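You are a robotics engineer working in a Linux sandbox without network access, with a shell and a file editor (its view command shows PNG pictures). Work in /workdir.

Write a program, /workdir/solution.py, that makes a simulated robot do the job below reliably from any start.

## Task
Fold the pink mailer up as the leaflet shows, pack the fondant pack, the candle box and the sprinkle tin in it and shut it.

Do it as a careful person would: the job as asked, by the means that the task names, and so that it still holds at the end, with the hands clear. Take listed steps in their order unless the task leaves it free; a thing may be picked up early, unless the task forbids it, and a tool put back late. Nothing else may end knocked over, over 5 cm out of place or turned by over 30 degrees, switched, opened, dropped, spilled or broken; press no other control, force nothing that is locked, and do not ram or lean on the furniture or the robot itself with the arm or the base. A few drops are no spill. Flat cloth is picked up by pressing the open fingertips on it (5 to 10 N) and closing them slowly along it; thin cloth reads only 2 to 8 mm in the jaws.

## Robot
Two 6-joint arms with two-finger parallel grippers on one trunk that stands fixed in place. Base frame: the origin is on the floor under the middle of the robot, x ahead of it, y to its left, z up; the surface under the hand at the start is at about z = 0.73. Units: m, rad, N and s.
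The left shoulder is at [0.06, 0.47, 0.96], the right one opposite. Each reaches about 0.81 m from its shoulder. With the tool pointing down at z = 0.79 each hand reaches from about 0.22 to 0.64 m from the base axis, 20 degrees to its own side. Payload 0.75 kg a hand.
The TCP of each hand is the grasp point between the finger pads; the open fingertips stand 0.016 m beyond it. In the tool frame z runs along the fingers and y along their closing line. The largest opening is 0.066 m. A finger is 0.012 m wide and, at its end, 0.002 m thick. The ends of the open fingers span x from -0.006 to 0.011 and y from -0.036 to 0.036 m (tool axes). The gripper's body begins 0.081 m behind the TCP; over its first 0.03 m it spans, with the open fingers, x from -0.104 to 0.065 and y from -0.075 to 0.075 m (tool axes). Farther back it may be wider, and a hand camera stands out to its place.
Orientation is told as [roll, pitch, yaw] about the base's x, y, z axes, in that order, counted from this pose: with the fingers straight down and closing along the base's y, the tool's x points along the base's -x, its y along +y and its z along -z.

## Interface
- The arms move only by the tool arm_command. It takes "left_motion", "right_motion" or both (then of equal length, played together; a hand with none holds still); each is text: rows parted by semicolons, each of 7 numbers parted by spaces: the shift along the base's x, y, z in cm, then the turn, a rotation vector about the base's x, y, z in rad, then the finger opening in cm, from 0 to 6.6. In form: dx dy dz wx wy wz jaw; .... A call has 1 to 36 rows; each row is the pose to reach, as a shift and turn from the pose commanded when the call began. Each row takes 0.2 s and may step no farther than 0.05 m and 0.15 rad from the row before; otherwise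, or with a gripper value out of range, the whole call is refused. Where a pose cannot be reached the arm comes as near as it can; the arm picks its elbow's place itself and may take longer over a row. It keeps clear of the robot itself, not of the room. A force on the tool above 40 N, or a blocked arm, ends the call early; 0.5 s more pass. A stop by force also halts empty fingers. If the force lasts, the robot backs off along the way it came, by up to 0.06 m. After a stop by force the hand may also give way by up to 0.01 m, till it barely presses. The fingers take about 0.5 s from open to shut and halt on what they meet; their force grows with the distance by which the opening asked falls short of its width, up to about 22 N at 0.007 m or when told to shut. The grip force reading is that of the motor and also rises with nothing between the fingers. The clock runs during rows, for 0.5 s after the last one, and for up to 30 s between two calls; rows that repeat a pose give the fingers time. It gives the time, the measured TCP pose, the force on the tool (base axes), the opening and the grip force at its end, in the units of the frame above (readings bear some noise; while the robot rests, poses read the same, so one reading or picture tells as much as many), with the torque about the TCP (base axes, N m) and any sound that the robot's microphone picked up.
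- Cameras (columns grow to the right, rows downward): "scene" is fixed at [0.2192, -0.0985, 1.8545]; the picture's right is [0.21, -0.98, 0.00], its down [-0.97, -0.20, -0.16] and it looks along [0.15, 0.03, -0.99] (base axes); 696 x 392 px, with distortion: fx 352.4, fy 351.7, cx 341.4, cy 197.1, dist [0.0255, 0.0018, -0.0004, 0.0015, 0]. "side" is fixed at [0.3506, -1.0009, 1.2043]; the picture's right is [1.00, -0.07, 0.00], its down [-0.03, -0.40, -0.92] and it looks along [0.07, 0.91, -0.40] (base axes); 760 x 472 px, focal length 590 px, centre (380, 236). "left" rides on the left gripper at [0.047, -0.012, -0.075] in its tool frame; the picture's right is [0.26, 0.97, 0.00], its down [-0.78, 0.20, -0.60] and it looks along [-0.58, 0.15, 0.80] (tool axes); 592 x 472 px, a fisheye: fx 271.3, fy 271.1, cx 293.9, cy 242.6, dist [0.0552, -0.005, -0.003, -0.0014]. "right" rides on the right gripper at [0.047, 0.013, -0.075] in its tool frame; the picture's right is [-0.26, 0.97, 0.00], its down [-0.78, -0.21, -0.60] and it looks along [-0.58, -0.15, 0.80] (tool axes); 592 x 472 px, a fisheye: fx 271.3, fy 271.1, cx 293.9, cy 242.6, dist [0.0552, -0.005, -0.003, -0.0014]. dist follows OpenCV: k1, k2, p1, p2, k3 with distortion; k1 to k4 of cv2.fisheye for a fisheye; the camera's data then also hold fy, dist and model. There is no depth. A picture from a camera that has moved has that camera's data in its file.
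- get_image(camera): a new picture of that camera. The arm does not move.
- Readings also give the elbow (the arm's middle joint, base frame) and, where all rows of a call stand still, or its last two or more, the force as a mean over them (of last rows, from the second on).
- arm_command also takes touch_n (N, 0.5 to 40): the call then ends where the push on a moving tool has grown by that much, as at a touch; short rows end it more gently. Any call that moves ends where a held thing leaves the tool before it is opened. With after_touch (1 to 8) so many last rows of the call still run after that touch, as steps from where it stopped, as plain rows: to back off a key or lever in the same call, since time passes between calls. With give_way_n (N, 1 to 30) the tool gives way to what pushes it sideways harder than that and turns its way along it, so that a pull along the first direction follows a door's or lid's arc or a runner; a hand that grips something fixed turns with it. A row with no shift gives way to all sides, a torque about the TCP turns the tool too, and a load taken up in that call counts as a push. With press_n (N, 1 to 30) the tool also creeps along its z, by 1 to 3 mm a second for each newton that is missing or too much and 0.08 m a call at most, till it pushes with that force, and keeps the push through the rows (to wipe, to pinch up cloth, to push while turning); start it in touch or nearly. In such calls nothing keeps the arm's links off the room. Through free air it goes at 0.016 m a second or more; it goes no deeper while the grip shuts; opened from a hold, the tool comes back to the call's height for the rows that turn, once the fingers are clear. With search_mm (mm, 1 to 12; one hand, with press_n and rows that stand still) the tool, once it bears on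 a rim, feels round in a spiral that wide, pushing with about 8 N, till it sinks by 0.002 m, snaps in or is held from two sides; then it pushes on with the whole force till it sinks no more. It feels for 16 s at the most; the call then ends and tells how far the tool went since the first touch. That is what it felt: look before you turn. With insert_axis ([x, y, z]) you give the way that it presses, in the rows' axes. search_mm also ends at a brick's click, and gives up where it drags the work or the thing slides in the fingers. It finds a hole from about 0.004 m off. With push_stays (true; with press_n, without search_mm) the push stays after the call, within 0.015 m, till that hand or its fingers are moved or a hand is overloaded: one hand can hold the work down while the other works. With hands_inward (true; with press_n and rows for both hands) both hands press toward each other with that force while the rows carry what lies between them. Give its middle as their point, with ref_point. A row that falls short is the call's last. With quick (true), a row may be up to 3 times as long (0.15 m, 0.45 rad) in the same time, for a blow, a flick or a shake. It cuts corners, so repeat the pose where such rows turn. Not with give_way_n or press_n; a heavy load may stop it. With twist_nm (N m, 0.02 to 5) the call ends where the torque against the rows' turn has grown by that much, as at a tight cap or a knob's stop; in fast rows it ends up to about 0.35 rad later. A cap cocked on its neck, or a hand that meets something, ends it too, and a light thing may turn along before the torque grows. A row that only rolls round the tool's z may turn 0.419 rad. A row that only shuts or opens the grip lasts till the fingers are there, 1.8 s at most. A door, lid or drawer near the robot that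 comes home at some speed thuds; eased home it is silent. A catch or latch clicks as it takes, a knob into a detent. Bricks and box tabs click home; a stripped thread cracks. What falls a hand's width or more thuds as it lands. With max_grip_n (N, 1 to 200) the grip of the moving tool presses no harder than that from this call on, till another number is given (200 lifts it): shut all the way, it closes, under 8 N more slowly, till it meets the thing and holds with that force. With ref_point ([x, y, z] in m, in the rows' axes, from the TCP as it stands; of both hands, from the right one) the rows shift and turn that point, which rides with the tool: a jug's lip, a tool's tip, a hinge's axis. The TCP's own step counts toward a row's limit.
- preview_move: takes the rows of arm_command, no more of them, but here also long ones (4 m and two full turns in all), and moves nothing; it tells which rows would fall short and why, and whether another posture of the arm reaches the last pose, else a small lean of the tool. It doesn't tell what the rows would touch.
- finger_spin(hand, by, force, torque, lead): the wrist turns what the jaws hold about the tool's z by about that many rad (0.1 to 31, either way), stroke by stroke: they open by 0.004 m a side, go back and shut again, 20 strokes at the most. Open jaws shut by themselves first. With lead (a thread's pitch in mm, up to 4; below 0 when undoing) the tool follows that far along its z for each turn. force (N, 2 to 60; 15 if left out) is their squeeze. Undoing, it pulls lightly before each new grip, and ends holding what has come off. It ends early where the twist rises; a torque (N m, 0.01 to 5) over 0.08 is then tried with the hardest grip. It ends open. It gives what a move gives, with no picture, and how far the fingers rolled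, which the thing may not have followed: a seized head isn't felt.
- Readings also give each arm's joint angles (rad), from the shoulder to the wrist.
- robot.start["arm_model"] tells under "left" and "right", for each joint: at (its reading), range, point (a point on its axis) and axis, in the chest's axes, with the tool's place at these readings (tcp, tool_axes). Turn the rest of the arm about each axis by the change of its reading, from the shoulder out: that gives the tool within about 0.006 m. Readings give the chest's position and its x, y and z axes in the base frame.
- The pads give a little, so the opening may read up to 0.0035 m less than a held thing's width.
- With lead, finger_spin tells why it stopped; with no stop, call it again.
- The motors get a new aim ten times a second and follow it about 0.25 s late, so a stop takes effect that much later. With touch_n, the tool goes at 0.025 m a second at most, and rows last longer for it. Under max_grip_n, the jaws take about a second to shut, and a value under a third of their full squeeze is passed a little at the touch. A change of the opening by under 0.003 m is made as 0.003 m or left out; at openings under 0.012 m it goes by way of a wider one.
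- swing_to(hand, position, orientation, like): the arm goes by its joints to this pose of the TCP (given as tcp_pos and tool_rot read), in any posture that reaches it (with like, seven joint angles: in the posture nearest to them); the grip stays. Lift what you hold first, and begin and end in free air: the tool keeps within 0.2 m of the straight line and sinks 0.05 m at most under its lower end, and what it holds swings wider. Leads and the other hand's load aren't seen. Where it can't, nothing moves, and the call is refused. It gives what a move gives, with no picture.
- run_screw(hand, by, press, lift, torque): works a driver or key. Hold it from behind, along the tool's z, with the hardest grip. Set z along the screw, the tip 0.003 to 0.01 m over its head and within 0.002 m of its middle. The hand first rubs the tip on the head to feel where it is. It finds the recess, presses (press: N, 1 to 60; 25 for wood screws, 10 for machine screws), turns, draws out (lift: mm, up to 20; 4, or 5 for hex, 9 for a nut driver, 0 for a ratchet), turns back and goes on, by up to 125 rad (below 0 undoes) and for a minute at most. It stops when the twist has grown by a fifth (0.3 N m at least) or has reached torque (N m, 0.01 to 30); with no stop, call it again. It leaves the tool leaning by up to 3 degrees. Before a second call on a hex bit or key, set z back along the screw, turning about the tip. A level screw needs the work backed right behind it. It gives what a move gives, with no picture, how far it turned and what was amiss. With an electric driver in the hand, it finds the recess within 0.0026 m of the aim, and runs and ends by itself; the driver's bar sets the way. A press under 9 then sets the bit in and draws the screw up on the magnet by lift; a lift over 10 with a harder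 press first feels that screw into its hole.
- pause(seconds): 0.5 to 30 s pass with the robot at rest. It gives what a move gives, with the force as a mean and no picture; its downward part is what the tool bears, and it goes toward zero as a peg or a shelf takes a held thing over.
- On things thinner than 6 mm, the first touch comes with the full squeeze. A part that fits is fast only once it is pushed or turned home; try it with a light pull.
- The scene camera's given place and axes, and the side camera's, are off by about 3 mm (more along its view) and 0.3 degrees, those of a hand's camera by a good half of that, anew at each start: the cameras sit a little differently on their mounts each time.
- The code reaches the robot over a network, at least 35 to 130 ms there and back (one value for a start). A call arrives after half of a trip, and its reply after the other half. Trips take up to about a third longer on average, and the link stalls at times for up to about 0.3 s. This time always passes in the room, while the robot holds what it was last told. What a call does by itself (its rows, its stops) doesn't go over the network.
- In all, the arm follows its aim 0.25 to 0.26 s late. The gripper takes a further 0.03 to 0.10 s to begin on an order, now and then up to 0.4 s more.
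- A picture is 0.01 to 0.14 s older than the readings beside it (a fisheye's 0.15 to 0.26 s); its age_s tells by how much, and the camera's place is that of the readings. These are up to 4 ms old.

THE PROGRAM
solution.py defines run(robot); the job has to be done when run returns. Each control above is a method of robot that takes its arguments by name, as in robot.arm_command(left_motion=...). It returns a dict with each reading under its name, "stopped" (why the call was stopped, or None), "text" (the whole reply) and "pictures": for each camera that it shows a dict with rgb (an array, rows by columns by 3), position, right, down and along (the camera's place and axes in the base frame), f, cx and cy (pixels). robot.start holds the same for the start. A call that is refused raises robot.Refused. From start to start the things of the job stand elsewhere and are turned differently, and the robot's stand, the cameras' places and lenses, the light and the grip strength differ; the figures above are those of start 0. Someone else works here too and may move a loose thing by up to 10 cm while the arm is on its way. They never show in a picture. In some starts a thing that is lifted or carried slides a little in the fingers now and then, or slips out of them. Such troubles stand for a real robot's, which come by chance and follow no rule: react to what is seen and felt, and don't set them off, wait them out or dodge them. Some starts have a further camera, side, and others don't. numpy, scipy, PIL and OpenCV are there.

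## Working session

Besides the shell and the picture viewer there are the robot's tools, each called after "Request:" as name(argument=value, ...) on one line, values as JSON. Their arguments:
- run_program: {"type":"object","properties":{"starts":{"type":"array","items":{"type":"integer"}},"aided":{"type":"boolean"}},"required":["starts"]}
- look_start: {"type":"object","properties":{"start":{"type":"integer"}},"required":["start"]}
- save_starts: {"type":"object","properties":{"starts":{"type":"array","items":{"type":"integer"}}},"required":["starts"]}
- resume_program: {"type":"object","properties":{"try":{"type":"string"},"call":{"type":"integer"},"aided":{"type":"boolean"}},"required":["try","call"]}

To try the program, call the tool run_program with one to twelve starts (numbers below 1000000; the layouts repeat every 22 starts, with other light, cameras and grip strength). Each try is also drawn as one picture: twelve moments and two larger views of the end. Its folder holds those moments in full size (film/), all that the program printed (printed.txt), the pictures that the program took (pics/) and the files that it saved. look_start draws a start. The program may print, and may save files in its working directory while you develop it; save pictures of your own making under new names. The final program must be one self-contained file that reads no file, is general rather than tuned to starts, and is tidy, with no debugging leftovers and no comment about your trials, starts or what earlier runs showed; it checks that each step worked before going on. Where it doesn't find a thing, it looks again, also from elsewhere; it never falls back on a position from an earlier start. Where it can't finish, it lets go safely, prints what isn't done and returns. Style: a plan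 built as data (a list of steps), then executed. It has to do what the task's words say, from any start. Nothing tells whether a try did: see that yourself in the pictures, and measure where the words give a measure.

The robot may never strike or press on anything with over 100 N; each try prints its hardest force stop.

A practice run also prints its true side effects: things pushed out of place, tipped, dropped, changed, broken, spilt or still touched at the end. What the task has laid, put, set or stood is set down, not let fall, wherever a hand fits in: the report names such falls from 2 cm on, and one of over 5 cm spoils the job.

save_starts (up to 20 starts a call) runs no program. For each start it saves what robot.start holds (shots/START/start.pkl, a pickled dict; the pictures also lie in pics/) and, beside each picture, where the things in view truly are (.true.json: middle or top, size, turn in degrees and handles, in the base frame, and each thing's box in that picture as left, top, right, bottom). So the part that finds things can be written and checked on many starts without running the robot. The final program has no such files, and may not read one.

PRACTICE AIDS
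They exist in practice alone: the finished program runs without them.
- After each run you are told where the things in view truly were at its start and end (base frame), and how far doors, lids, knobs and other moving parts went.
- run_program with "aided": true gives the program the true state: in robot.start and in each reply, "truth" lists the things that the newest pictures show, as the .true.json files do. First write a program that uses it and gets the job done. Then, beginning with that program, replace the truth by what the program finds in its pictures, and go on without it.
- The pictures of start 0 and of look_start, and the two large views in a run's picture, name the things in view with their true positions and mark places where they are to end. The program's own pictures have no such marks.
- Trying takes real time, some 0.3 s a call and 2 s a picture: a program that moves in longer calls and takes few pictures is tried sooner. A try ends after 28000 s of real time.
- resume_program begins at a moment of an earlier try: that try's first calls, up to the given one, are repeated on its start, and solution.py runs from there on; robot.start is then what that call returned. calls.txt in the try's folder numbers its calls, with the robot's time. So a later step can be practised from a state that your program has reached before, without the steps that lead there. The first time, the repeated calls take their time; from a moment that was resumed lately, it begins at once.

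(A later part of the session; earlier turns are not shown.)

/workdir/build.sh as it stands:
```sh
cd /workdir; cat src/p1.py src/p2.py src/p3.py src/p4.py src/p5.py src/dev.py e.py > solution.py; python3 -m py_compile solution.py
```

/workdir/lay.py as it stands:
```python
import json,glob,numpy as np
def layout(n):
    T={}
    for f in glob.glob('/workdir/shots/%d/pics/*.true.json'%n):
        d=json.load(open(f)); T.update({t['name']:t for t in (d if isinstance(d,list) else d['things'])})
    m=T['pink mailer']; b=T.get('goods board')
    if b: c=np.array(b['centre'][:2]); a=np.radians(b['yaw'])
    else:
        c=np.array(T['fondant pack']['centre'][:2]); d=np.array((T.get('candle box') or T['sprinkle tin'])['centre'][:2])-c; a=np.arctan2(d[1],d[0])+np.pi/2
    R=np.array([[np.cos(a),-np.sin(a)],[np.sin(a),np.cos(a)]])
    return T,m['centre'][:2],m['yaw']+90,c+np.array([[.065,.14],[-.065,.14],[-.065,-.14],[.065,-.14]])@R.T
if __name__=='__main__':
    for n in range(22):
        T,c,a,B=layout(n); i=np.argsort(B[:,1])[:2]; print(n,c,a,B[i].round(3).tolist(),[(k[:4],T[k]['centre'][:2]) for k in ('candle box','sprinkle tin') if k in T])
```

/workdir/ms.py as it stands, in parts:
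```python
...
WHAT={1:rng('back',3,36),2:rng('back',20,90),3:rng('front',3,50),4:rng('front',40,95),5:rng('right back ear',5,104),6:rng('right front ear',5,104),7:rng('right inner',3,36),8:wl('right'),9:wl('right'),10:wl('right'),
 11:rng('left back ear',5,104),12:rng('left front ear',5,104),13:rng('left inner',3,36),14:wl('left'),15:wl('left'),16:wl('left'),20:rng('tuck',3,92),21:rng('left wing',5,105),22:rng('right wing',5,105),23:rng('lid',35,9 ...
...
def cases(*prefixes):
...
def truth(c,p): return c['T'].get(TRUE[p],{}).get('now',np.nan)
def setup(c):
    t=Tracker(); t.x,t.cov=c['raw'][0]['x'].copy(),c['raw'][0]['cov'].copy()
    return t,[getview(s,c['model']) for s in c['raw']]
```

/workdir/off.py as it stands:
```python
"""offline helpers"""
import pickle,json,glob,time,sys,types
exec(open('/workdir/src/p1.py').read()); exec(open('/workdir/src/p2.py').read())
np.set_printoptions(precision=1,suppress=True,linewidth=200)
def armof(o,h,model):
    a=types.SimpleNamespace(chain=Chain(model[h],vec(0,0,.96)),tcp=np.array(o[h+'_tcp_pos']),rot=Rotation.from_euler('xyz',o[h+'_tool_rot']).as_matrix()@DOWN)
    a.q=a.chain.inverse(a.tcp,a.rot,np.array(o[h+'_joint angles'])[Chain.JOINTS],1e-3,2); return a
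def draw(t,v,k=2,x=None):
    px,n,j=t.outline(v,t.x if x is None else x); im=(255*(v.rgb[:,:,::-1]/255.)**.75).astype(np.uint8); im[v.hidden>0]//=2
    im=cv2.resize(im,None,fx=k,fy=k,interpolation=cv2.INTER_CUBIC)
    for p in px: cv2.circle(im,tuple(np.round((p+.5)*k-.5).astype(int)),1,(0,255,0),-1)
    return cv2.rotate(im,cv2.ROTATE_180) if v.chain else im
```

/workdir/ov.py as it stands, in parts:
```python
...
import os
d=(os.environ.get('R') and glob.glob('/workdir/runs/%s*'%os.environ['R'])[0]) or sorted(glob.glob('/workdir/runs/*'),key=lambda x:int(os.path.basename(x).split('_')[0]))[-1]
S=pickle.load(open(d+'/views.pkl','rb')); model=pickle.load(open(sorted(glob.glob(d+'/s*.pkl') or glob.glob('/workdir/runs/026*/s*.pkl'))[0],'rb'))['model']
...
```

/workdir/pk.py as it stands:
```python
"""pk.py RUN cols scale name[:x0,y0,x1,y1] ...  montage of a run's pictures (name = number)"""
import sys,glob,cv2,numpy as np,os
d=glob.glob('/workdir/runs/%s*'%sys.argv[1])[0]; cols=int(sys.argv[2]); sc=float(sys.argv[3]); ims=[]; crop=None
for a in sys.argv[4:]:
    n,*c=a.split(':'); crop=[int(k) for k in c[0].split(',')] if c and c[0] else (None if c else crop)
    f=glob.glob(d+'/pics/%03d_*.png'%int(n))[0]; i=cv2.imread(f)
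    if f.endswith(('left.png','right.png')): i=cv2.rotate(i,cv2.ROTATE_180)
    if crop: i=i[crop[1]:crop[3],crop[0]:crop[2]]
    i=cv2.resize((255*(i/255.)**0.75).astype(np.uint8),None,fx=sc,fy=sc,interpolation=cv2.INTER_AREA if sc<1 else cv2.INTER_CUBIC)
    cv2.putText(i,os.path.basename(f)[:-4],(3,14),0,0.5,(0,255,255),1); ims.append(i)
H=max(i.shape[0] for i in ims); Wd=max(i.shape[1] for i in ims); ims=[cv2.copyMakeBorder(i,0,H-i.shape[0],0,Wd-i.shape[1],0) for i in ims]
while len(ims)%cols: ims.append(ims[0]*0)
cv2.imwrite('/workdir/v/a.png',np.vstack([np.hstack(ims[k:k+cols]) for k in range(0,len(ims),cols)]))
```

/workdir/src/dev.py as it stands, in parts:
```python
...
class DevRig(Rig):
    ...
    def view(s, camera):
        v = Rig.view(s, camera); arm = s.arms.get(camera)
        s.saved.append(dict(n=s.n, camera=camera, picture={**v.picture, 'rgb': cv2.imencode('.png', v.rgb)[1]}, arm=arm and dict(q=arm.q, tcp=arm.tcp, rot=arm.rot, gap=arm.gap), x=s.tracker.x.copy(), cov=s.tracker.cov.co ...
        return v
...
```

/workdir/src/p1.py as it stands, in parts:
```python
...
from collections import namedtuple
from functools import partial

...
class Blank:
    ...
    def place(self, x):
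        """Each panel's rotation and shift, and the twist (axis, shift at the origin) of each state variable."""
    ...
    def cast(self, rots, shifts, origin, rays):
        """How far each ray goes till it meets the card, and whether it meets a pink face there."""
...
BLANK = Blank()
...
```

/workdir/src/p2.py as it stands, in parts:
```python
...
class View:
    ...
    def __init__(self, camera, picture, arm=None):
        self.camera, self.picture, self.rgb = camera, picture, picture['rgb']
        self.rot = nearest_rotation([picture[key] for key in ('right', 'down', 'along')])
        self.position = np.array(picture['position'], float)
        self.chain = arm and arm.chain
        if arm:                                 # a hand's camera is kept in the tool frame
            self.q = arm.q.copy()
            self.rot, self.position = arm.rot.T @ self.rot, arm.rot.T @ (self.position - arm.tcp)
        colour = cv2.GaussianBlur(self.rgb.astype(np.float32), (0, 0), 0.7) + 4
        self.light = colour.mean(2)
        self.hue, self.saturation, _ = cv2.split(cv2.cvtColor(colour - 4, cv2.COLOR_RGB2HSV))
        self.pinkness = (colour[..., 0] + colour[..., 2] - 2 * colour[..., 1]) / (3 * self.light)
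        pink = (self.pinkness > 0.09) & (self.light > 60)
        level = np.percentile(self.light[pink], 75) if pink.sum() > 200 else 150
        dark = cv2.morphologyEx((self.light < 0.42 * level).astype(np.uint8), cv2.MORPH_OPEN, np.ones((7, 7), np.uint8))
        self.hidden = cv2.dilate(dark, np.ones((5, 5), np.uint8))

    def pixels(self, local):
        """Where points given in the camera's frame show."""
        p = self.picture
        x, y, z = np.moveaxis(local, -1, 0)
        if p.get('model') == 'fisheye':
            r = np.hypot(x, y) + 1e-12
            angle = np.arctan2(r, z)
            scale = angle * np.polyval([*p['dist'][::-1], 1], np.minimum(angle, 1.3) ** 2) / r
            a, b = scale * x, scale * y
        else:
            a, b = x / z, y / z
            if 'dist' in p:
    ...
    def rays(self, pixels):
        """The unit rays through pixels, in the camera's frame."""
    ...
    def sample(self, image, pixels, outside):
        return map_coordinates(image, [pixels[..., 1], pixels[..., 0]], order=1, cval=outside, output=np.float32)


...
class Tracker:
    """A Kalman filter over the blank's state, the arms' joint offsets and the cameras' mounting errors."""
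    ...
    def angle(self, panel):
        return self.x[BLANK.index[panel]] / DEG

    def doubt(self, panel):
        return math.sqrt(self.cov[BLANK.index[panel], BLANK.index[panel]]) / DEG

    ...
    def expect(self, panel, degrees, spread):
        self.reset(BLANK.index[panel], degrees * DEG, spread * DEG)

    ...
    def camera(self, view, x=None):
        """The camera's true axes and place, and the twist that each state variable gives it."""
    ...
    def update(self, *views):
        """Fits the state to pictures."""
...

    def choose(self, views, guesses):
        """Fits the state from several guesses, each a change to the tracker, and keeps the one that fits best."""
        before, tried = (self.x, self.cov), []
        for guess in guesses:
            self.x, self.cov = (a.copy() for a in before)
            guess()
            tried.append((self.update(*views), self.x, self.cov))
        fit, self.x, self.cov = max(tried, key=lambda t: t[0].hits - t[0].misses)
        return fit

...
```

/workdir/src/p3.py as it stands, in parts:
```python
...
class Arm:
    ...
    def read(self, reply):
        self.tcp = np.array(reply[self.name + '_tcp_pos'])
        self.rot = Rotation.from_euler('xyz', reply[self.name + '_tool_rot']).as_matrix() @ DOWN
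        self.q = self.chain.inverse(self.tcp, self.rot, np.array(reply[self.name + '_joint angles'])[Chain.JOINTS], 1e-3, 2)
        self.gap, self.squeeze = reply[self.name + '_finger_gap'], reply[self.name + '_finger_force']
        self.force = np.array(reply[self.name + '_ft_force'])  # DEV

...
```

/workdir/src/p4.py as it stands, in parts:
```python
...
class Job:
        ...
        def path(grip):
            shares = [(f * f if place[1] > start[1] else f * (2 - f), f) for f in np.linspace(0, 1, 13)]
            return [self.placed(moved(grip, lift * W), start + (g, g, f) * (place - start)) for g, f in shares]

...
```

```bash
cd /workdir && grep -n -E '^ *(22[0-9]|23[0-3]) ' runs/052_start21/calls.txt | cut -c1-160; ls runs/052_start21/pics | wc -l;  R=052_start21 python3 ov.py | tr ' ' '\n' | grep -E '@(21[0-9]|2[23][0-9])' | tr '\n' ' '; R=052_start21 PRE=1 K=0.8 python3 ov.py 217 227 232 | head; ls runs/052_start21/ | head -50 | tr '\n' ' '
```

```text
220:220 463.0 s get_image
221:221 465.4 s arm_command
222:222 470.3 s arm_command
223:223 471.6 s arm_command
224:224 473.0 s arm_command
225:225 475.0 s swing_to
226:226 476.2 s arm_command
227:227 476.3 s get_image
228:228 478.4 s arm_command
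229:229 481.2 s arm_command
230:230 482.6 s arm_command
231:231 491.8 s arm_command
232:232 491.9 s get_image
233:233 493.3 s arm_command
368
r@210 l@217 r@218 s@219 l@227 r@232 calls.txt film film.png log.txt pics printed.txt s0.pkl s106.pkl s12.pkl s124.pkl s141.pkl s158.pkl s170.pkl s208.pkl s220.pkl s246.pkl s262.pkl s279.pkl s323.pkl s345.pkl s412.pkl s48.pkl s65.pkl solution.py views.pkl 
```

```bash
cd /workdir && cp v/a.png v/b.png && R=052_start2 python3 ov.py | tr ' ' '\n' | grep -E '@(2[5-6][0-9])' | tr '\n' ' '; ls runs/052_start21/pics | awk -F_ '$1>195 && $1<225' | tr '\n' ' '; ls runs/052_start2*/ -d
```

```text
l@259 r@260 s@261 r@264 196_left.json 196_left.png 197_right.json 197_right.png 198_scene.json 198_scene.png 199_side.json 199_side.png 205_right.json 205_right.png 211_right.json 211_right.png 212_scene.json 212_scene.png 213_side.json 213_side.png 216_left.json 216_left.png 221_right.json 221_right.png 223_right.json 223_right.png runs/052_start2/
runs/052_start21/
```

View /workdir/v/a.png

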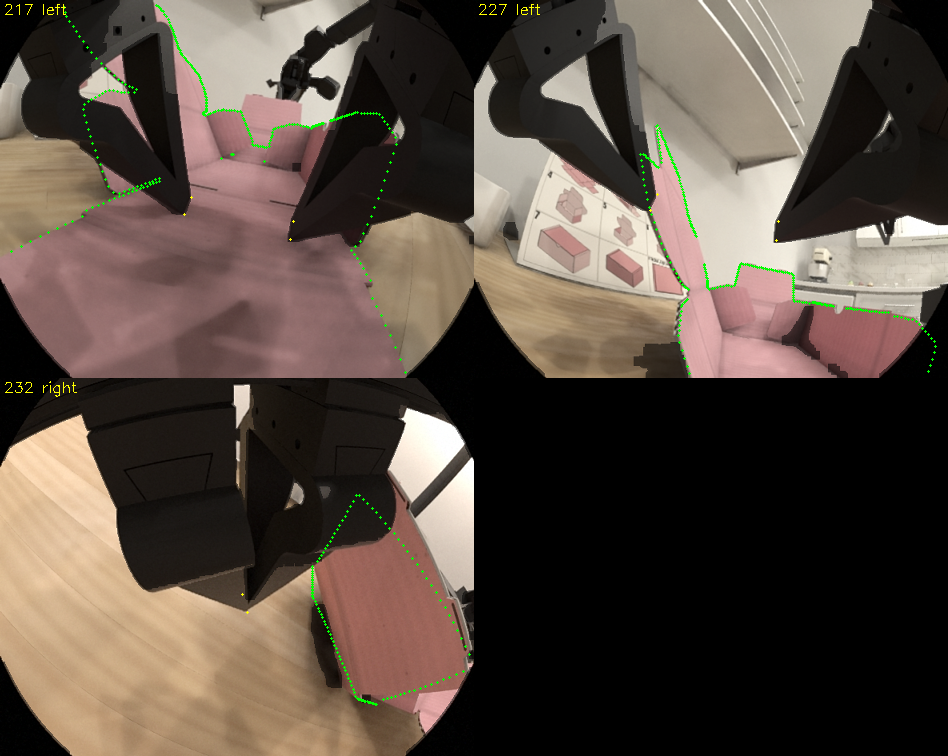

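```bash
cd /workdir && ls runs/052_start21/pics/*side.png | xargs -n1 basename | tr '\n' ' '; grep -n "get_image" runs/052_start21/calls.txt | wc -l; python3 pk.py 052_start21 2 1.6 213:200,60,620,360 221: 223: 226:200,60,620,360 2>&1 | tail -1
```

```text
000_side.png 013_side.png 050_side.png 058_side.png 073_side.png 079_side.png 119_side.png 127_side.png 140_side.png 148_side.png 161_side.png 167_side.png 180_side.png 186_side.png 193_side.png 199_side.png 213_side.png 233_side.png 240_side.png 246_side.png 253_side.png 270_side.png 274_side.png 280_side.png 288_side.png 291_side.png 298_side.png 304_side.png 306_side.png 310_side.png 314_side.png 317_side.png 373_side.png 393_side.png 405_side.png 447_side.png 180
IndexError: list index out of range
```

```bash
cd /workdir && python3 - <<'E'
s=open('pk.py').read()
s=s.replace("for a in sys.argv[4:]:","calls=[int(l.split()[0]) for l in open(d+'/calls.txt') if 'get_image' in l]; files=[f for f in sorted(glob.glob(d+'/pics/*.png'),key=lambda f:int(os.path.basename(f).split('_')[0])) if not os.path.basename(f).startswith('000')]\nF=dict(zip(calls[-len(files):],files))\nif len(sys.argv)==4: print(' '.join('%d%s'%(n,os.path.basename(f).split('_')[1][:2]) for n,f in F.items() if cols<=n<=sc)); sys.exit()\nfor a in sys.argv[4:]:")
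s=s.replace("f=glob.glob(d+'/pics/%03d_*.png'%int(n))[0]","f=F[int(n)]").replace("os.path.basename(f)[:-4]","n").replace("d=glob.glob('/workdir/runs/%s*'%sys.argv[1])[0]","d=sorted(glob.glob('/workdir/runs/%s*'%sys.argv[1]))[0]")
s=s.replace('(name = number)','(name = CALL number; "pk.py RUN lo hi" lists)')
open('pk.py','w').write(s)
for f in ('ov.py',):
    s=open(f).read(); s=s.replace("glob.glob('/workdir/runs/%s*'%os.environ['R'])[0]","sorted(glob.glob('/workdir/runs/%s*'%os.environ['R']))[0]"); open(f,'w').write(s)
E
python3 pk.py 052_start21 215 250; python3 pk.py 052_start2 250 300;  python3 pk.py 052_start13 262 286; python3 pk.py 052_start21 2 1.5 220:200,60,620,360 235
```

```text
217le 218ri 219sc 220si 227le 232ri 236si 239si 242le 243ri 244sc 245si 246sc 248ri
250le 251ri 252sc 253si 260le 265ri 270si 273si 276le 277ri 278sc 279si 281ri 285si 287si 291si 292le 293ri 294sc 295si 296sc 298si 299sc
262si 265le 266ri 267sc 268si 270ri 273si 274sc 283sc 284le 285riTraceback (most recent call last):
  File "/workdir/pk.py", line 9, in <module>
    f=F[int(n)]; i=cv2.imread(f)
      ~^^^^^^^^
KeyError: 235
```

```bash
cd /workdir && python3 pk.py 052_start21 2 1.5 220:170,20,620,340 236 && cp v/a.png v/b.png && python3 pk.py 052_start2 2 1.5 270:170,20,620,340 285 287 291
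```

```text
(no output)
```

View /workdir/v/b.png

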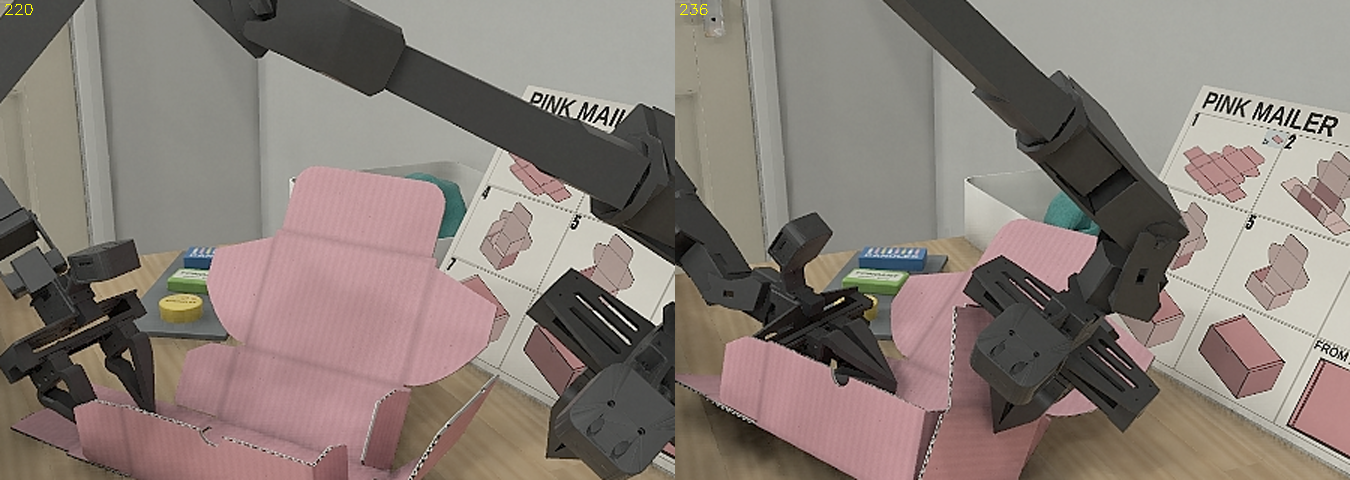

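View /workdir/v/a.png

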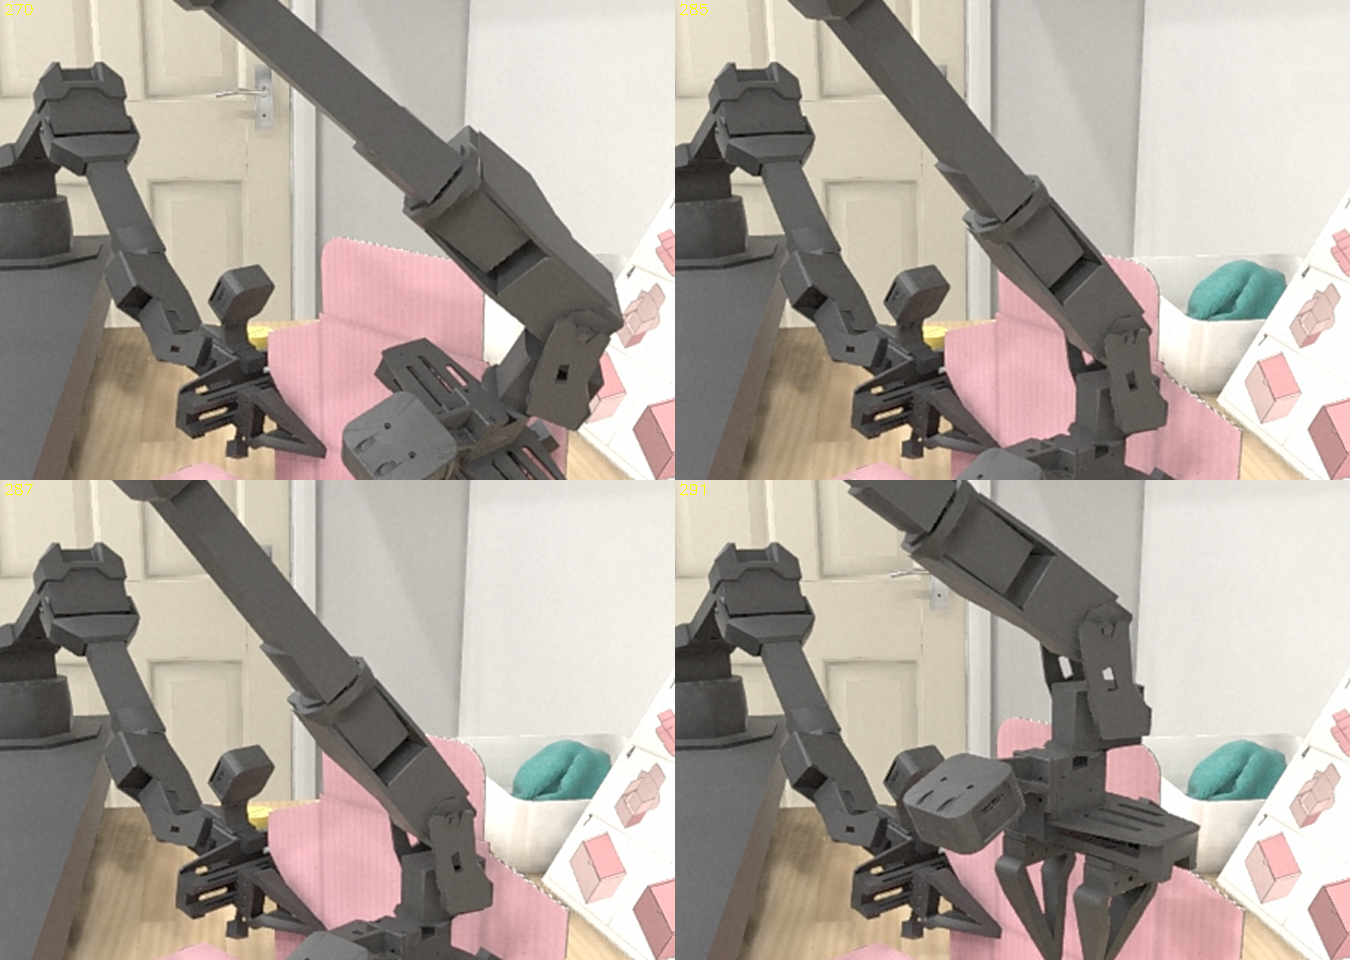

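```bash
cd /workdir && python3 pk.py 052_start13 2 0.9 262: 273 270 274; grep -n -A12 "^== s268" runs/052_start13/log.txt | cut -c1-220 | head -8; sed -n 268,275p runs/052_start13/calls.txt
```

```text
54:== s268 t=529 10 roll the right wall over
55-   look r@270 88/37  rt 34/42
56-   TEXT 272 stops so far: 1, the hardest at 40 N
57-   TEXT 272 stopped in row 6 (right hand): the force on the tool passed its limit at 40 N (the readings are from after the stop); the commanded pose is now the measured one
58-   FAILED@272 the right arm stopped short (stopped in row 6 (right hand): the force on the tool passed its limit at 40 N (the readings are from after the stop); the commanded pose is now the measured one) ['roll_wall_
59-   TRUE ro=68 rt=54 ri=35
60-   TEXT 275 stops so far: 1, the hardest at 40 N
61-   TEXT 276 stops so far: 1, the hardest at 40 N
268 534.8 s get_image
269 535.9 s arm_command
270 536.0 s get_image
271 539.5 s arm_command
272 541.2 s arm_command
273 541.2 s get_image
274 541.3 s get_image
275 542.0 s swing_to
```

View /workdir/v/a.png

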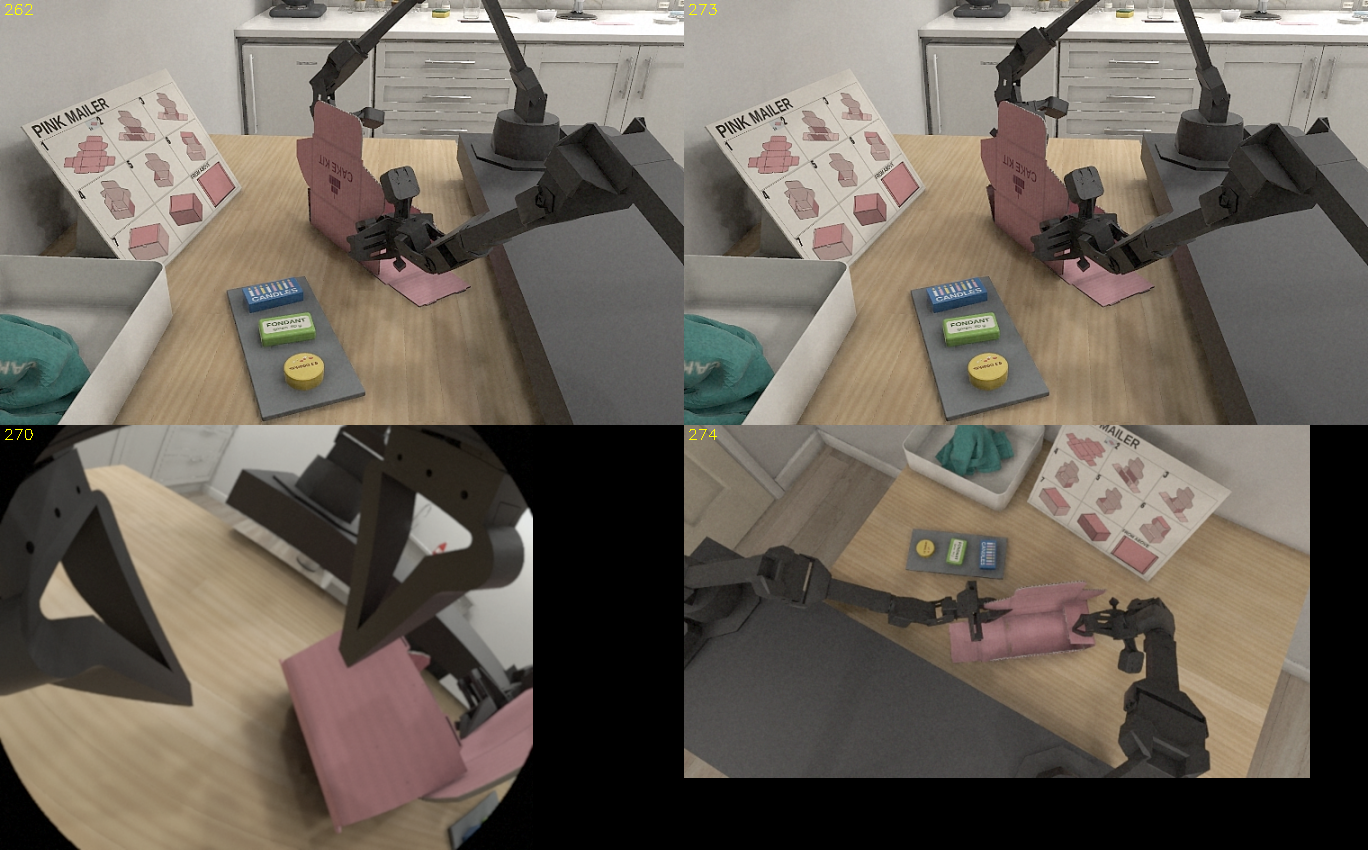

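```bash
cd /workdir && python3 pk.py 052_start13 425 460; python3 pk.py 052_start13 2 1 431: 440 2>&1 | tail -1; sed -n 436,450p runs/052_start13/calls.txt; grep -m1 -o "swing.*refus.*\|Refused.*" runs/052_start13/log.txt | cut -c1-300
```

```text
427ri 428sc 429si 430sc 431sc 432le 433ri 435sc 436le 437ri 439si 440sc
436 856.0 s get_image
437 856.1 s get_image
438 857.9 s arm_command
439 858.0 s get_image
440 858.0 s get_image
441 858.8 s swing_to
442 859.6 s swing_to
443 861.0 s arm_command
Refused(got["refused"])
```

```bash
cd /workdir && python3 pk.py 052_start13 2 1 431 435 439 440
```

```text
(no output)
```

View /workdir/v/a.png

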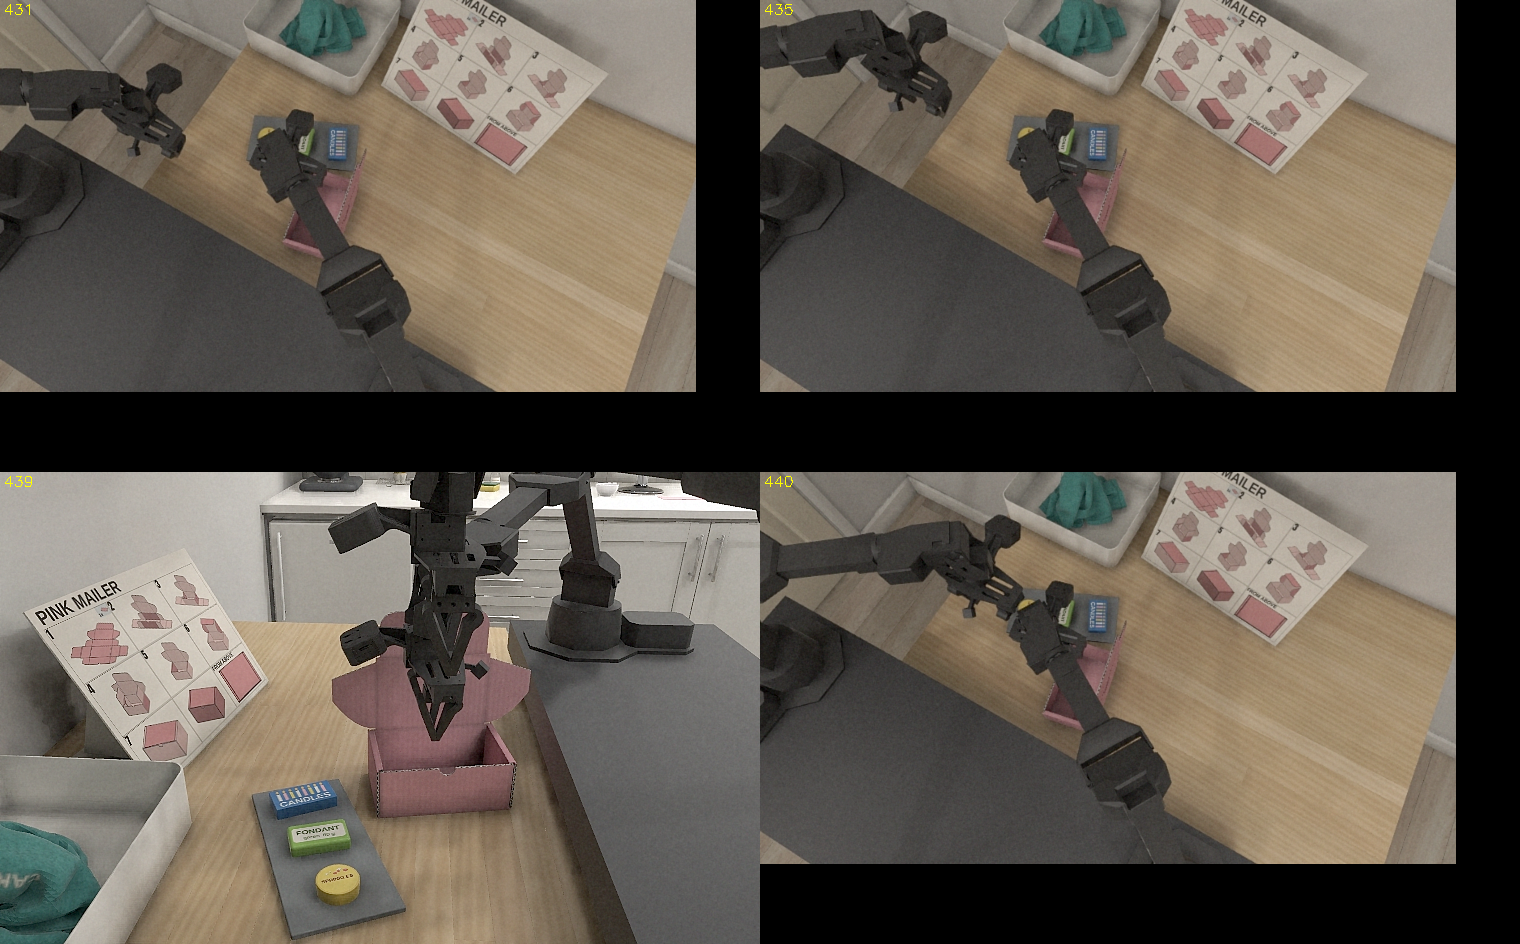

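```bash
cd /workdir && cat c3.py; sed -n 1,200p chk.py | head -120
```

```text
"""whole plan on a layout, ideal execution"""
from chk import *
import lay,time,os
def make(n):
    T,c,a,B=lay.layout(n); j=Check(*c,a)
    for g in GOODS:
        if g in T: j.goods[g]=vec(*T[g]['centre'][:2],T[g].get('yaw',0)*DEG)
    j.board=vec(*B.mean(0),math.atan2(*(B[0]-B[1])[::-1])); j.note_obstacles()
    def sight(v,g,top): return j.placed(pose(ZERO,W,U)).tip
    j.tracker.sight=sight
    return j
if __name__=='__main__':
  for n in map(int,sys.argv[2:]):
    j=make(n); j.quick=sys.argv[1]=='q'; f=Foreman(j); print('#',n,j.place*(1,1,1/DEG),list(k[:4] for k in j.goods)); st=None
    for step in PLAN[1:int(os.environ.get('N',99))]:
        if step.arguments and step.work is Job.pack and step.arguments[0] not in j.goods: continue
        try: f.do(step)
        except Failed as e: print('  FAILED',step.name,e)
        if f.stand[0]!=st: st=f.stand[0]; print(' >',st,(f.stand[1]*(1000,1000,1/DEG)).round(),'gap %.0f'%(1000*f.gap_to_board(j.place)))
        j.report()
"""design checker: ideal execution with clearance checks.  from chk import *; j=Check(cx,cy,a); j.step(); j.report()"""
import pickle,types,sys,os
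from scipy.spatial import cKDTree
for f in ('p1','p2','p3','p4','p5'): exec(compile(open('/workdir/src/%s.py'%f).read(),f,'exec'))
np.set_printoptions(precision=2,suppress=True,linewidth=200)
def _box(x,y,z,d=0.008):
    g=[np.linspace(a,b,max(2,int(abs(b-a)/d)+1)) for a,b in (x,y,z)]; P=np.stack(np.meshgrid(*g,indexing='ij'),-1); m=np.ones(P.shape[:3],bool); m[1:-1,1:-1,1:-1]=0; return P[m]
PARTS={'rail':_box((-.03,.03),(-.075,.075),(-.111,-.081)),'d405':_box((-.104,-.03),(-.025,.025),(-.13,-.081)),'eye':_box((.03,.065),(-.03,.03),(-.10,-.062)),'wrist':_box((-.03,.03),(-.04,.04),(-.22,-.111))}
def cloud(gap):
    P=[];L=[]
    for s in (1,-1):
        for d in np.arange(0,0.098,0.004):
            e=min(d,.06); t=.002+e*.38
            q=[(x,s*(gap/2+y),.016-d) for x in np.linspace(-.001-min(d*.14+max(0,d-.04)*.5,.025),.0085+e*.31,3+int(d/.008)) for y in (0,t)]; P+=q; L+=['tip' if d<.025 else 'finger']*len(q)
    for k,v in PARTS.items(): P+=list(v); L+=[k]*len(v)
    return np.array(P),np.array(L)
CL={}
TAGS={}
class Stub:
    def __init__(s): s.start=pickle.load(open('/workdir/shots/0/start.pkl','rb'))
class CRig(Rig):
    def call(s,*a,**k): return {'text':'','stopped':None}
    def where(s,h): return s.goal(h)
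    def view(s,c): return None
    def travel(s,h,goal):
        arm=s.arms[h]; q=arm.chain.posture(goal.tip-goal.rot@TIP,goal.rot); f=sys._getframe()
        while f.f_code.co_name in ('travel','park'): f=f.f_back
        if q is not None and os.environ.get('T'):
            r=Room(s,h,max(arm.jaw,goal.jaw)); c=r.clearances(arm.aim)*1000,r.clearances(q)*1000; N=BLANK.names+['table','plate','sl','sr','far']+['good']*len(s.obstacles)+['mate']
            if min(map(min,c))<16: print('      travel %s:%d %s from %.0f %s to %.0f %s'%(f.f_code.co_name,f.f_lineno,h[0],c[0].min(),N[c[0].argmin()],c[1].min(),N[c[1].argmin()]))
        Rig.travel(s,h,goal)
    def anchor(s,*a): pass
    def swing(s,h,o,like): s.arms[h].q=s.arms[h].aim
    def move(s,hand,goals,pace=0.04,stay=0,free=False,**o):
        arm=s.arms[hand]; last=s.goal(hand); f=sys._getframe()
        while f.f_code.co_name in ('move','go','travel','shift','<lambda>','let_go','park'): f=f.f_back
        key='%s:%d %s'%(f.f_code.co_name,f.f_lineno,hand[0]); x=s.tracker.x; self_x=x.copy()
        for g in goals:
            sh,an=apart(last,g); n=math.ceil(max(sh/.015,an/.2,.5)); x0=x.copy(); tag=TAGS.get(id(g.tip),(None,{}))[1]
            for k,p in enumerate(between(last,g,n)):
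                for nm,d in tag.items(): i=BLANK.index[nm]; x[i]=x0[i]+(d*DEG-x0[i])*(k+1)/n
                q0=arm.aim; arm.next_order(p); arm.q=arm.aim; arm.gap=arm.jaw; s.job.inspect(key,hand,p,tag,abs(arm.aim-q0).max())
            last=g
        return ''
class Check(Job):
    def __init__(s,cx,cy,a,**ang):
        Job.__init__(s,Stub()); s.rig.__class__=CRig; s.rig.job=s; s.quick=False; s.tracker.x[[0,1,3]]=cx,cy,a*DEG; s.bad={}; s.set(**ang)
        for h,arm in s.rig.arms.items(): p=PARKED[h]; arm.q=arm.aim=arm.chain.posture(p.tip-p.rot@TIP,p.rot)
    def set(s,**ang):
        for k,d in ang.items(): s.tracker.expect(k.replace('_',' '),d,1)
    def tag(s,p,**folds): p=p._replace(tip=p.tip.copy()); TAGS[id(p.tip)]=(p,{k.replace('_',' '):v for k,v in folds.items()}); return p
    def placed(s,p,place=None):
        q=Job.placed(s,p,place)
        if id(p.tip) in TAGS: TAGS[id(q.tip)]=(q,TAGS[id(p.tip)][1])
        return q
    def look(s,*c): return Fit(50,0)
    def find_mailer(s): pass
    def find_goods(s,*n): s.note_obstacles()
    def sight(s,view,name): return s.goods[name]
    def has_load(s): return True
    def shows_in_box(s,name,camera,rest):
        if camera!='scene': v=s.free_spot(GOODS[name])[0]; s.packed[name]=v-.023,v+.023,rest+.017; s.note_obstacles()
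        return name in s.packed
    def carry(s,place):
        s.quick,q=True,s.quick; Job.carry(s,place); s.quick=q
    def check_(s,panel,low,high,*a):
        d={('back',36):23,('back',90):80,('front',50):42,('front',95):84}.get((panel,high)) or {'ear':90,'inner':15,'tuck':76,'wing':93,'lid':91}[panel.split()[-1]]
        s.tracker.expect(panel,d,1)
    check=check_
    def measure_wall(s,side):
        for p,d in zip(WALL,(44,0,17) if sys._getframe(1).f_code.co_name.startswith('raise') else (48,50,21)): s.tracker.expect(side+p,d,1)
        return s.wall(side)
    def probe(s,*a): s.rig.clicks+=1
    def pts(s,h):
        arm=s.rig.arms[h]; k=round(arm.jaw*200)
        if k not in CL: CL[k]=cloud(k/200)
        p,R,J,_=arm.chain.joints(arm.aim); return CL[k][0]@R.T+p,CL[k][1],np.linspace(J[2],J[4],14),J
    def inspect(s,key,h,p,tag,dq):
        b=s.bad.setdefault(key,{}); at=(' @%d'%list(tag.values())[0]) if tag else ''
        def note(k,v):
            if v<b.get(k,(9e9,))[0]: b[k]=(v,at)
        arm=s.rig.arms[h]; q=arm.aim; P,L,F,J=s.pts(h); r=np.linalg.norm(J[4]-J[1]); e=np.linalg.norm(s.rig.goal(h).tip-p.tip)
        if r>.595 or e>1e-3: note('REACH',-(r+e)*1000)
        m=np.minimum(q-arm.chain.limits[:,0],arm.chain.limits[:,1]-q)
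        if m.min()<.1: note('LIMIT%d'%m.argmin(),m.min()/DEG)
        if abs(q[4])<.25: note('q5',abs(q[4])/DEG)
        d=np.linalg.norm(np.maximum(np.c_[P[:,0]-.18,np.abs(P[:,2]-.803)-.03],0),axis=1)
        if d.min()<.012: note('plate-'+L[d.argmin()],d.min()*1000)
        body=(L!='tip')&(L!='finger'); d=P[body,2].min()-TABLE
        if d<.012: note('table',d*1000)
        for nm,(gx,gy,ga) in s.goods.items():
            if nm in s.packed: continue
            pl=block(vec(gx,gy,TABLE),(GOODS[nm].length/2,GOODS[nm].width/2,.025),ga); d=(P@pl[:,:3].T-pl[:,3]).max(1)
            if d.min()<.012 and not key.startswith(('pick','pack','set_down')) or d.min()<.002 and L[d.argmin()]!='tip': note(nm[:4]+'/'+L[d.argmin()],d.min()*1000)
        if s.board is not None and not key.startswith('pick'):
            pl=block(vec(*s.board[:2],TABLE),BOARD,s.board[2]); d=(P@pl[:,:3].T-pl[:,3]).max(1)
            if d.min()<.008: note('board/'+L[d.argmin()],d.min()*1000)
        if s.quick: return
        P2,L2,F2,_=s.pts(other(h)); T=cKDTree(P); d,i=T.query(P2,distance_upper_bound=.02)
        if d.min()<.015: note('hands %s-%s'%(L[i[d.argmin()]],L2[d.argmin()]),d.min()*1000)
        d=min(T.query(F2)[0].min(),cKDTree(P2).query(F)[0].min())-.035
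        if d<.015: note('forearm',d*1000)
        rots,shifts,_=BLANK.place(s.tracker.x); PP=np.vstack([P,F]); LL=np.r_[L,['forearm']*len(F)]; pad=(LL=='forearm')*.035
        for nm,pl,R,t in zip(BLANK.names,BLANK.planes,rots,shifts):
            d=(((PP-t)@R)@pl[:,:3].T-pl[:,3]).max(1)-pad; flat=abs(R[2,2])>.99 and t[2]<.74
            d[(LL=='tip')&(flat or any(nm==k or k in nm or (k=='back' and nm in('lid','tuck')) or k[:5] in('left ','right') and k.split()[1] in('inner','outer') and nm.split()[-1] in('inner','outer','top') for k in tag))]=1
            if d.min()<(.02 if LL[d.argmin()]=="forearm" else .006): note('%s/%s'%(nm,LL[d.argmin()]),d.min()*1000)
    def report(s):
        for k,b in s.bad.items():
            if b: print('  ',k,'; '.join('%s %.0f%s'%(n,v,at) for n,(v,at) in b.items()))
        s.bad={}
```

```bash
cd /workdir && python3 - <<'E'
s=open('src/p2.py').read()
s=s.replace('''        self.hidden = cv2.dilate(dark, np.ones((5, 5), np.uint8))
''','''        self.hidden = cv2.dilate(dark, np.ones((5, 5), np.uint8))

    @cached_property
    def borders(self):
        """Rays across each place where pink ends in the picture, from 3.5 pixels inside to 3.5 outside."""
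        slope = np.dstack([cv2.Sobel(self.pinkness, -1, *order) for order in ((1, 0), (0, 1))])
        ridge = cv2.Canny(*(1000 * slope).astype(np.int16).transpose(2, 0, 1).copy(), 100, 100, L2gradient=True)
        rows, columns = (a[::4] for a in np.nonzero(ridge))
        out = -slope[rows, columns] / np.linalg.norm(slope[rows, columns], axis=1, keepdims=True)
        line = np.c_[columns, rows] + np.linspace(-3.5, 3.5, 6)[:, None, None] * out
        pink, hidden = self.sample(self.pinkness, line, 0), self.sample(self.hidden, line, 1)
        return self.rays(line[:, (pink[1] > 0.07) & (pink[1] - pink[4] > 0.05) & ~hidden.any(0)])
''')
s=s.replace('''    def choose(self, views, guesses):''','''    def explained(self, view):
        """How many of the places where pink ends in a picture the state accounts for."""
        cam, origin, _ = self.camera(view)
        pink = BLANK.cast(*BLANK.place(self.x)[:2], origin, view.borders.reshape(-1, 3) @ cam.T)[1].reshape(6, -1)
        return np.sum(np.any(pink[:-1] & ~pink[1:], 0))

    def choose(self, views, guesses):''')
open('src/p2.py','w').write(s)
s=open('src/p1.py').read()
s=s.replace("from functools import partial","from functools import cached_property, partial")
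open('src/p1.py','w').write(s)
E
cat > t4.py <<'E'
from ms import *
from multiprocessing import Pool
C=cases('052_start3','052_start6','052_start13','052_start2')
seen={}; keep=[]
for c in C:
    k=(c['run'],c['step'],round(truth(c,WHAT[c['step']][0][0])/5) if not np.isnan(truth(c,WHAT[c['step']][0][0])) else 0)
    if k not in seen and not (c['run'].endswith('21') and c['step']>8): seen[k]=1; keep.append(c)
def one(c):
    panels,states=WHAT[c['step']]; t0,V_=setup(c); out=[]
    for st in states:
        t=Tracker(); t.x,t.cov=t0.x.copy(),t0.cov.copy()
        for p,a in zip(panels,st): t.expect(p,a,6)
        f=t.update(*V_); out.append(([t.angle(p) for p in panels],f.hits,f.misses,[t.explained(v) for v in V_],[t.doubt(p) for p in panels]))
    return c['run'],c['n'],c['step'],[truth(c,p) for p in panels],out
if __name__=='__main__':
    t=time.time(); R=Pool(2).map(one,keep); pickle.dump(R,open('t4.pkl','wb')); print(len(R),time.time()-t)
E
export OMP_NUM_THREADS=1 OPENBLAS_NUM_THREADS=1; python3 t4.py
cat > t5.py <<'E'
import pickle,numpy as np
np.set_printoptions(precision=0,suppress=True,linewidth=200)
R=pickle.load(open('t4.pkl','rb'))
for run,n,k,T,out in R:
    a=max(out,key=lambda o:o[1]-o[2]); sc=[sum(o[3])-o[2] for o in out]; b=out[int(np.argmax(sc))]
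    if max(abs(np.array(a[0])-T).max(),abs(np.array(b[0])-T).max())>5: print(run[4:],n,k,np.array(T),'old',np.array(a[0]),'new',np.array(b[0]),np.array(b[4]),' '.join('%s:%d'%('/'.join('%.0f'%v for v in o[0]),s-max(sc)) for o,s in zip(out,sc) if s>max(sc)-25))
E
python3 t5.py
```

```text
59 107.76384854316711
start13 228 7 [17.] old [11.] new [20.] [3.] 11:-3 15:-3 20:0 24:-1
start13 240 8 [42.  1. 20.] old [42.  4. 17.] new [41. 15.  8.] [1. 4. 4.] 42/4/17:-2 45/-0/16:-1 41/15/8:0 42/14/8:-2
start13 267 9 [44. 42. 29.] old [44. 34. 29.] new [46. 49. 20.] [1. 4. 4.] 46/49/20:0
start13 345 11 [91.] old [93.] new [104.] [6.] 17:-22 27:-23 38:-21 72:-14 82:-13 93:-3 104:0
start13 376 13 [11.] old [29.] new [19.] [4.] 13:-18 19:0 24:0 29:-3
start13 405 15 [50. 52. 11.] old [50. 37. 27.] new [50. 37. 27.] [1. 4. 4.] 50/37/27:-7 50/37/27:0 50/47/17:-2 51/38/27:-2
start2 202 6 [94.] old [102.] new [93.] [6.] 93:0 102:-14
start2 240 7 [12.] old [18.] new [8.] [4.] 8:0 13:-3 18:-3 22:-7
start2 294 10 [ 90.  76. 104.] old [90. 68. 86.] new [90. 68. 86.] [1. 4. 6.] 90/68/86:0 90/70/108:-8 90/84/96:-6
start21 207 7 [19.] old [12.] new [17.] [3.] 12:-6 17:0 21:-6 25:-10
start21 219 8 [43.  1. 21.] old [42. 15.  8.] new [42. 15.  8.] [1. 4. 4.] 43/4/18:-2 43/3/19:-3 39/18/11:-2 42/15/8:0
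start3 150 4 [85.] old [73.] new [85.] [0.] 85:0 85:-1
start6 177 6 [95.] old [103.] new [103.] [4.] 93:-2 103:0
start6 227 8 [42.  1. 21.] old [42.  4. 18.] new [42. 14.  8.] [1. 4. 4.] 42/4/18:-1 43/3/19:-4 40/17/10:-5 42/14/8:0
start6 253 9 [47. 42. 26.] old [46. 35. 29.] new [46. 48. 19.] [1. 4. 4.] 46/35/29:-24 46/48/19:0
start6 296 11 [90.] old [82.] new [93.] [4.] 18:-18 27:-24 71:-9 82:-2 93:0 103:-5
start6 308 11 [94.] old [102.] new [102.] [5.] 82:-23 95:-11 102:0
start6 340 13 [14.] old [26.] new [26.] [3.] 17:-3 21:-3 26:0 30:-2
start6 510 21 [94.] old [71.] new [82.] [4.] 66:-23 71:-16 82:0 92:-5 97:-2
start6 522 21 [101.] old [71.] new [102.] [2.] 81:-21 96:-18 102:0
```

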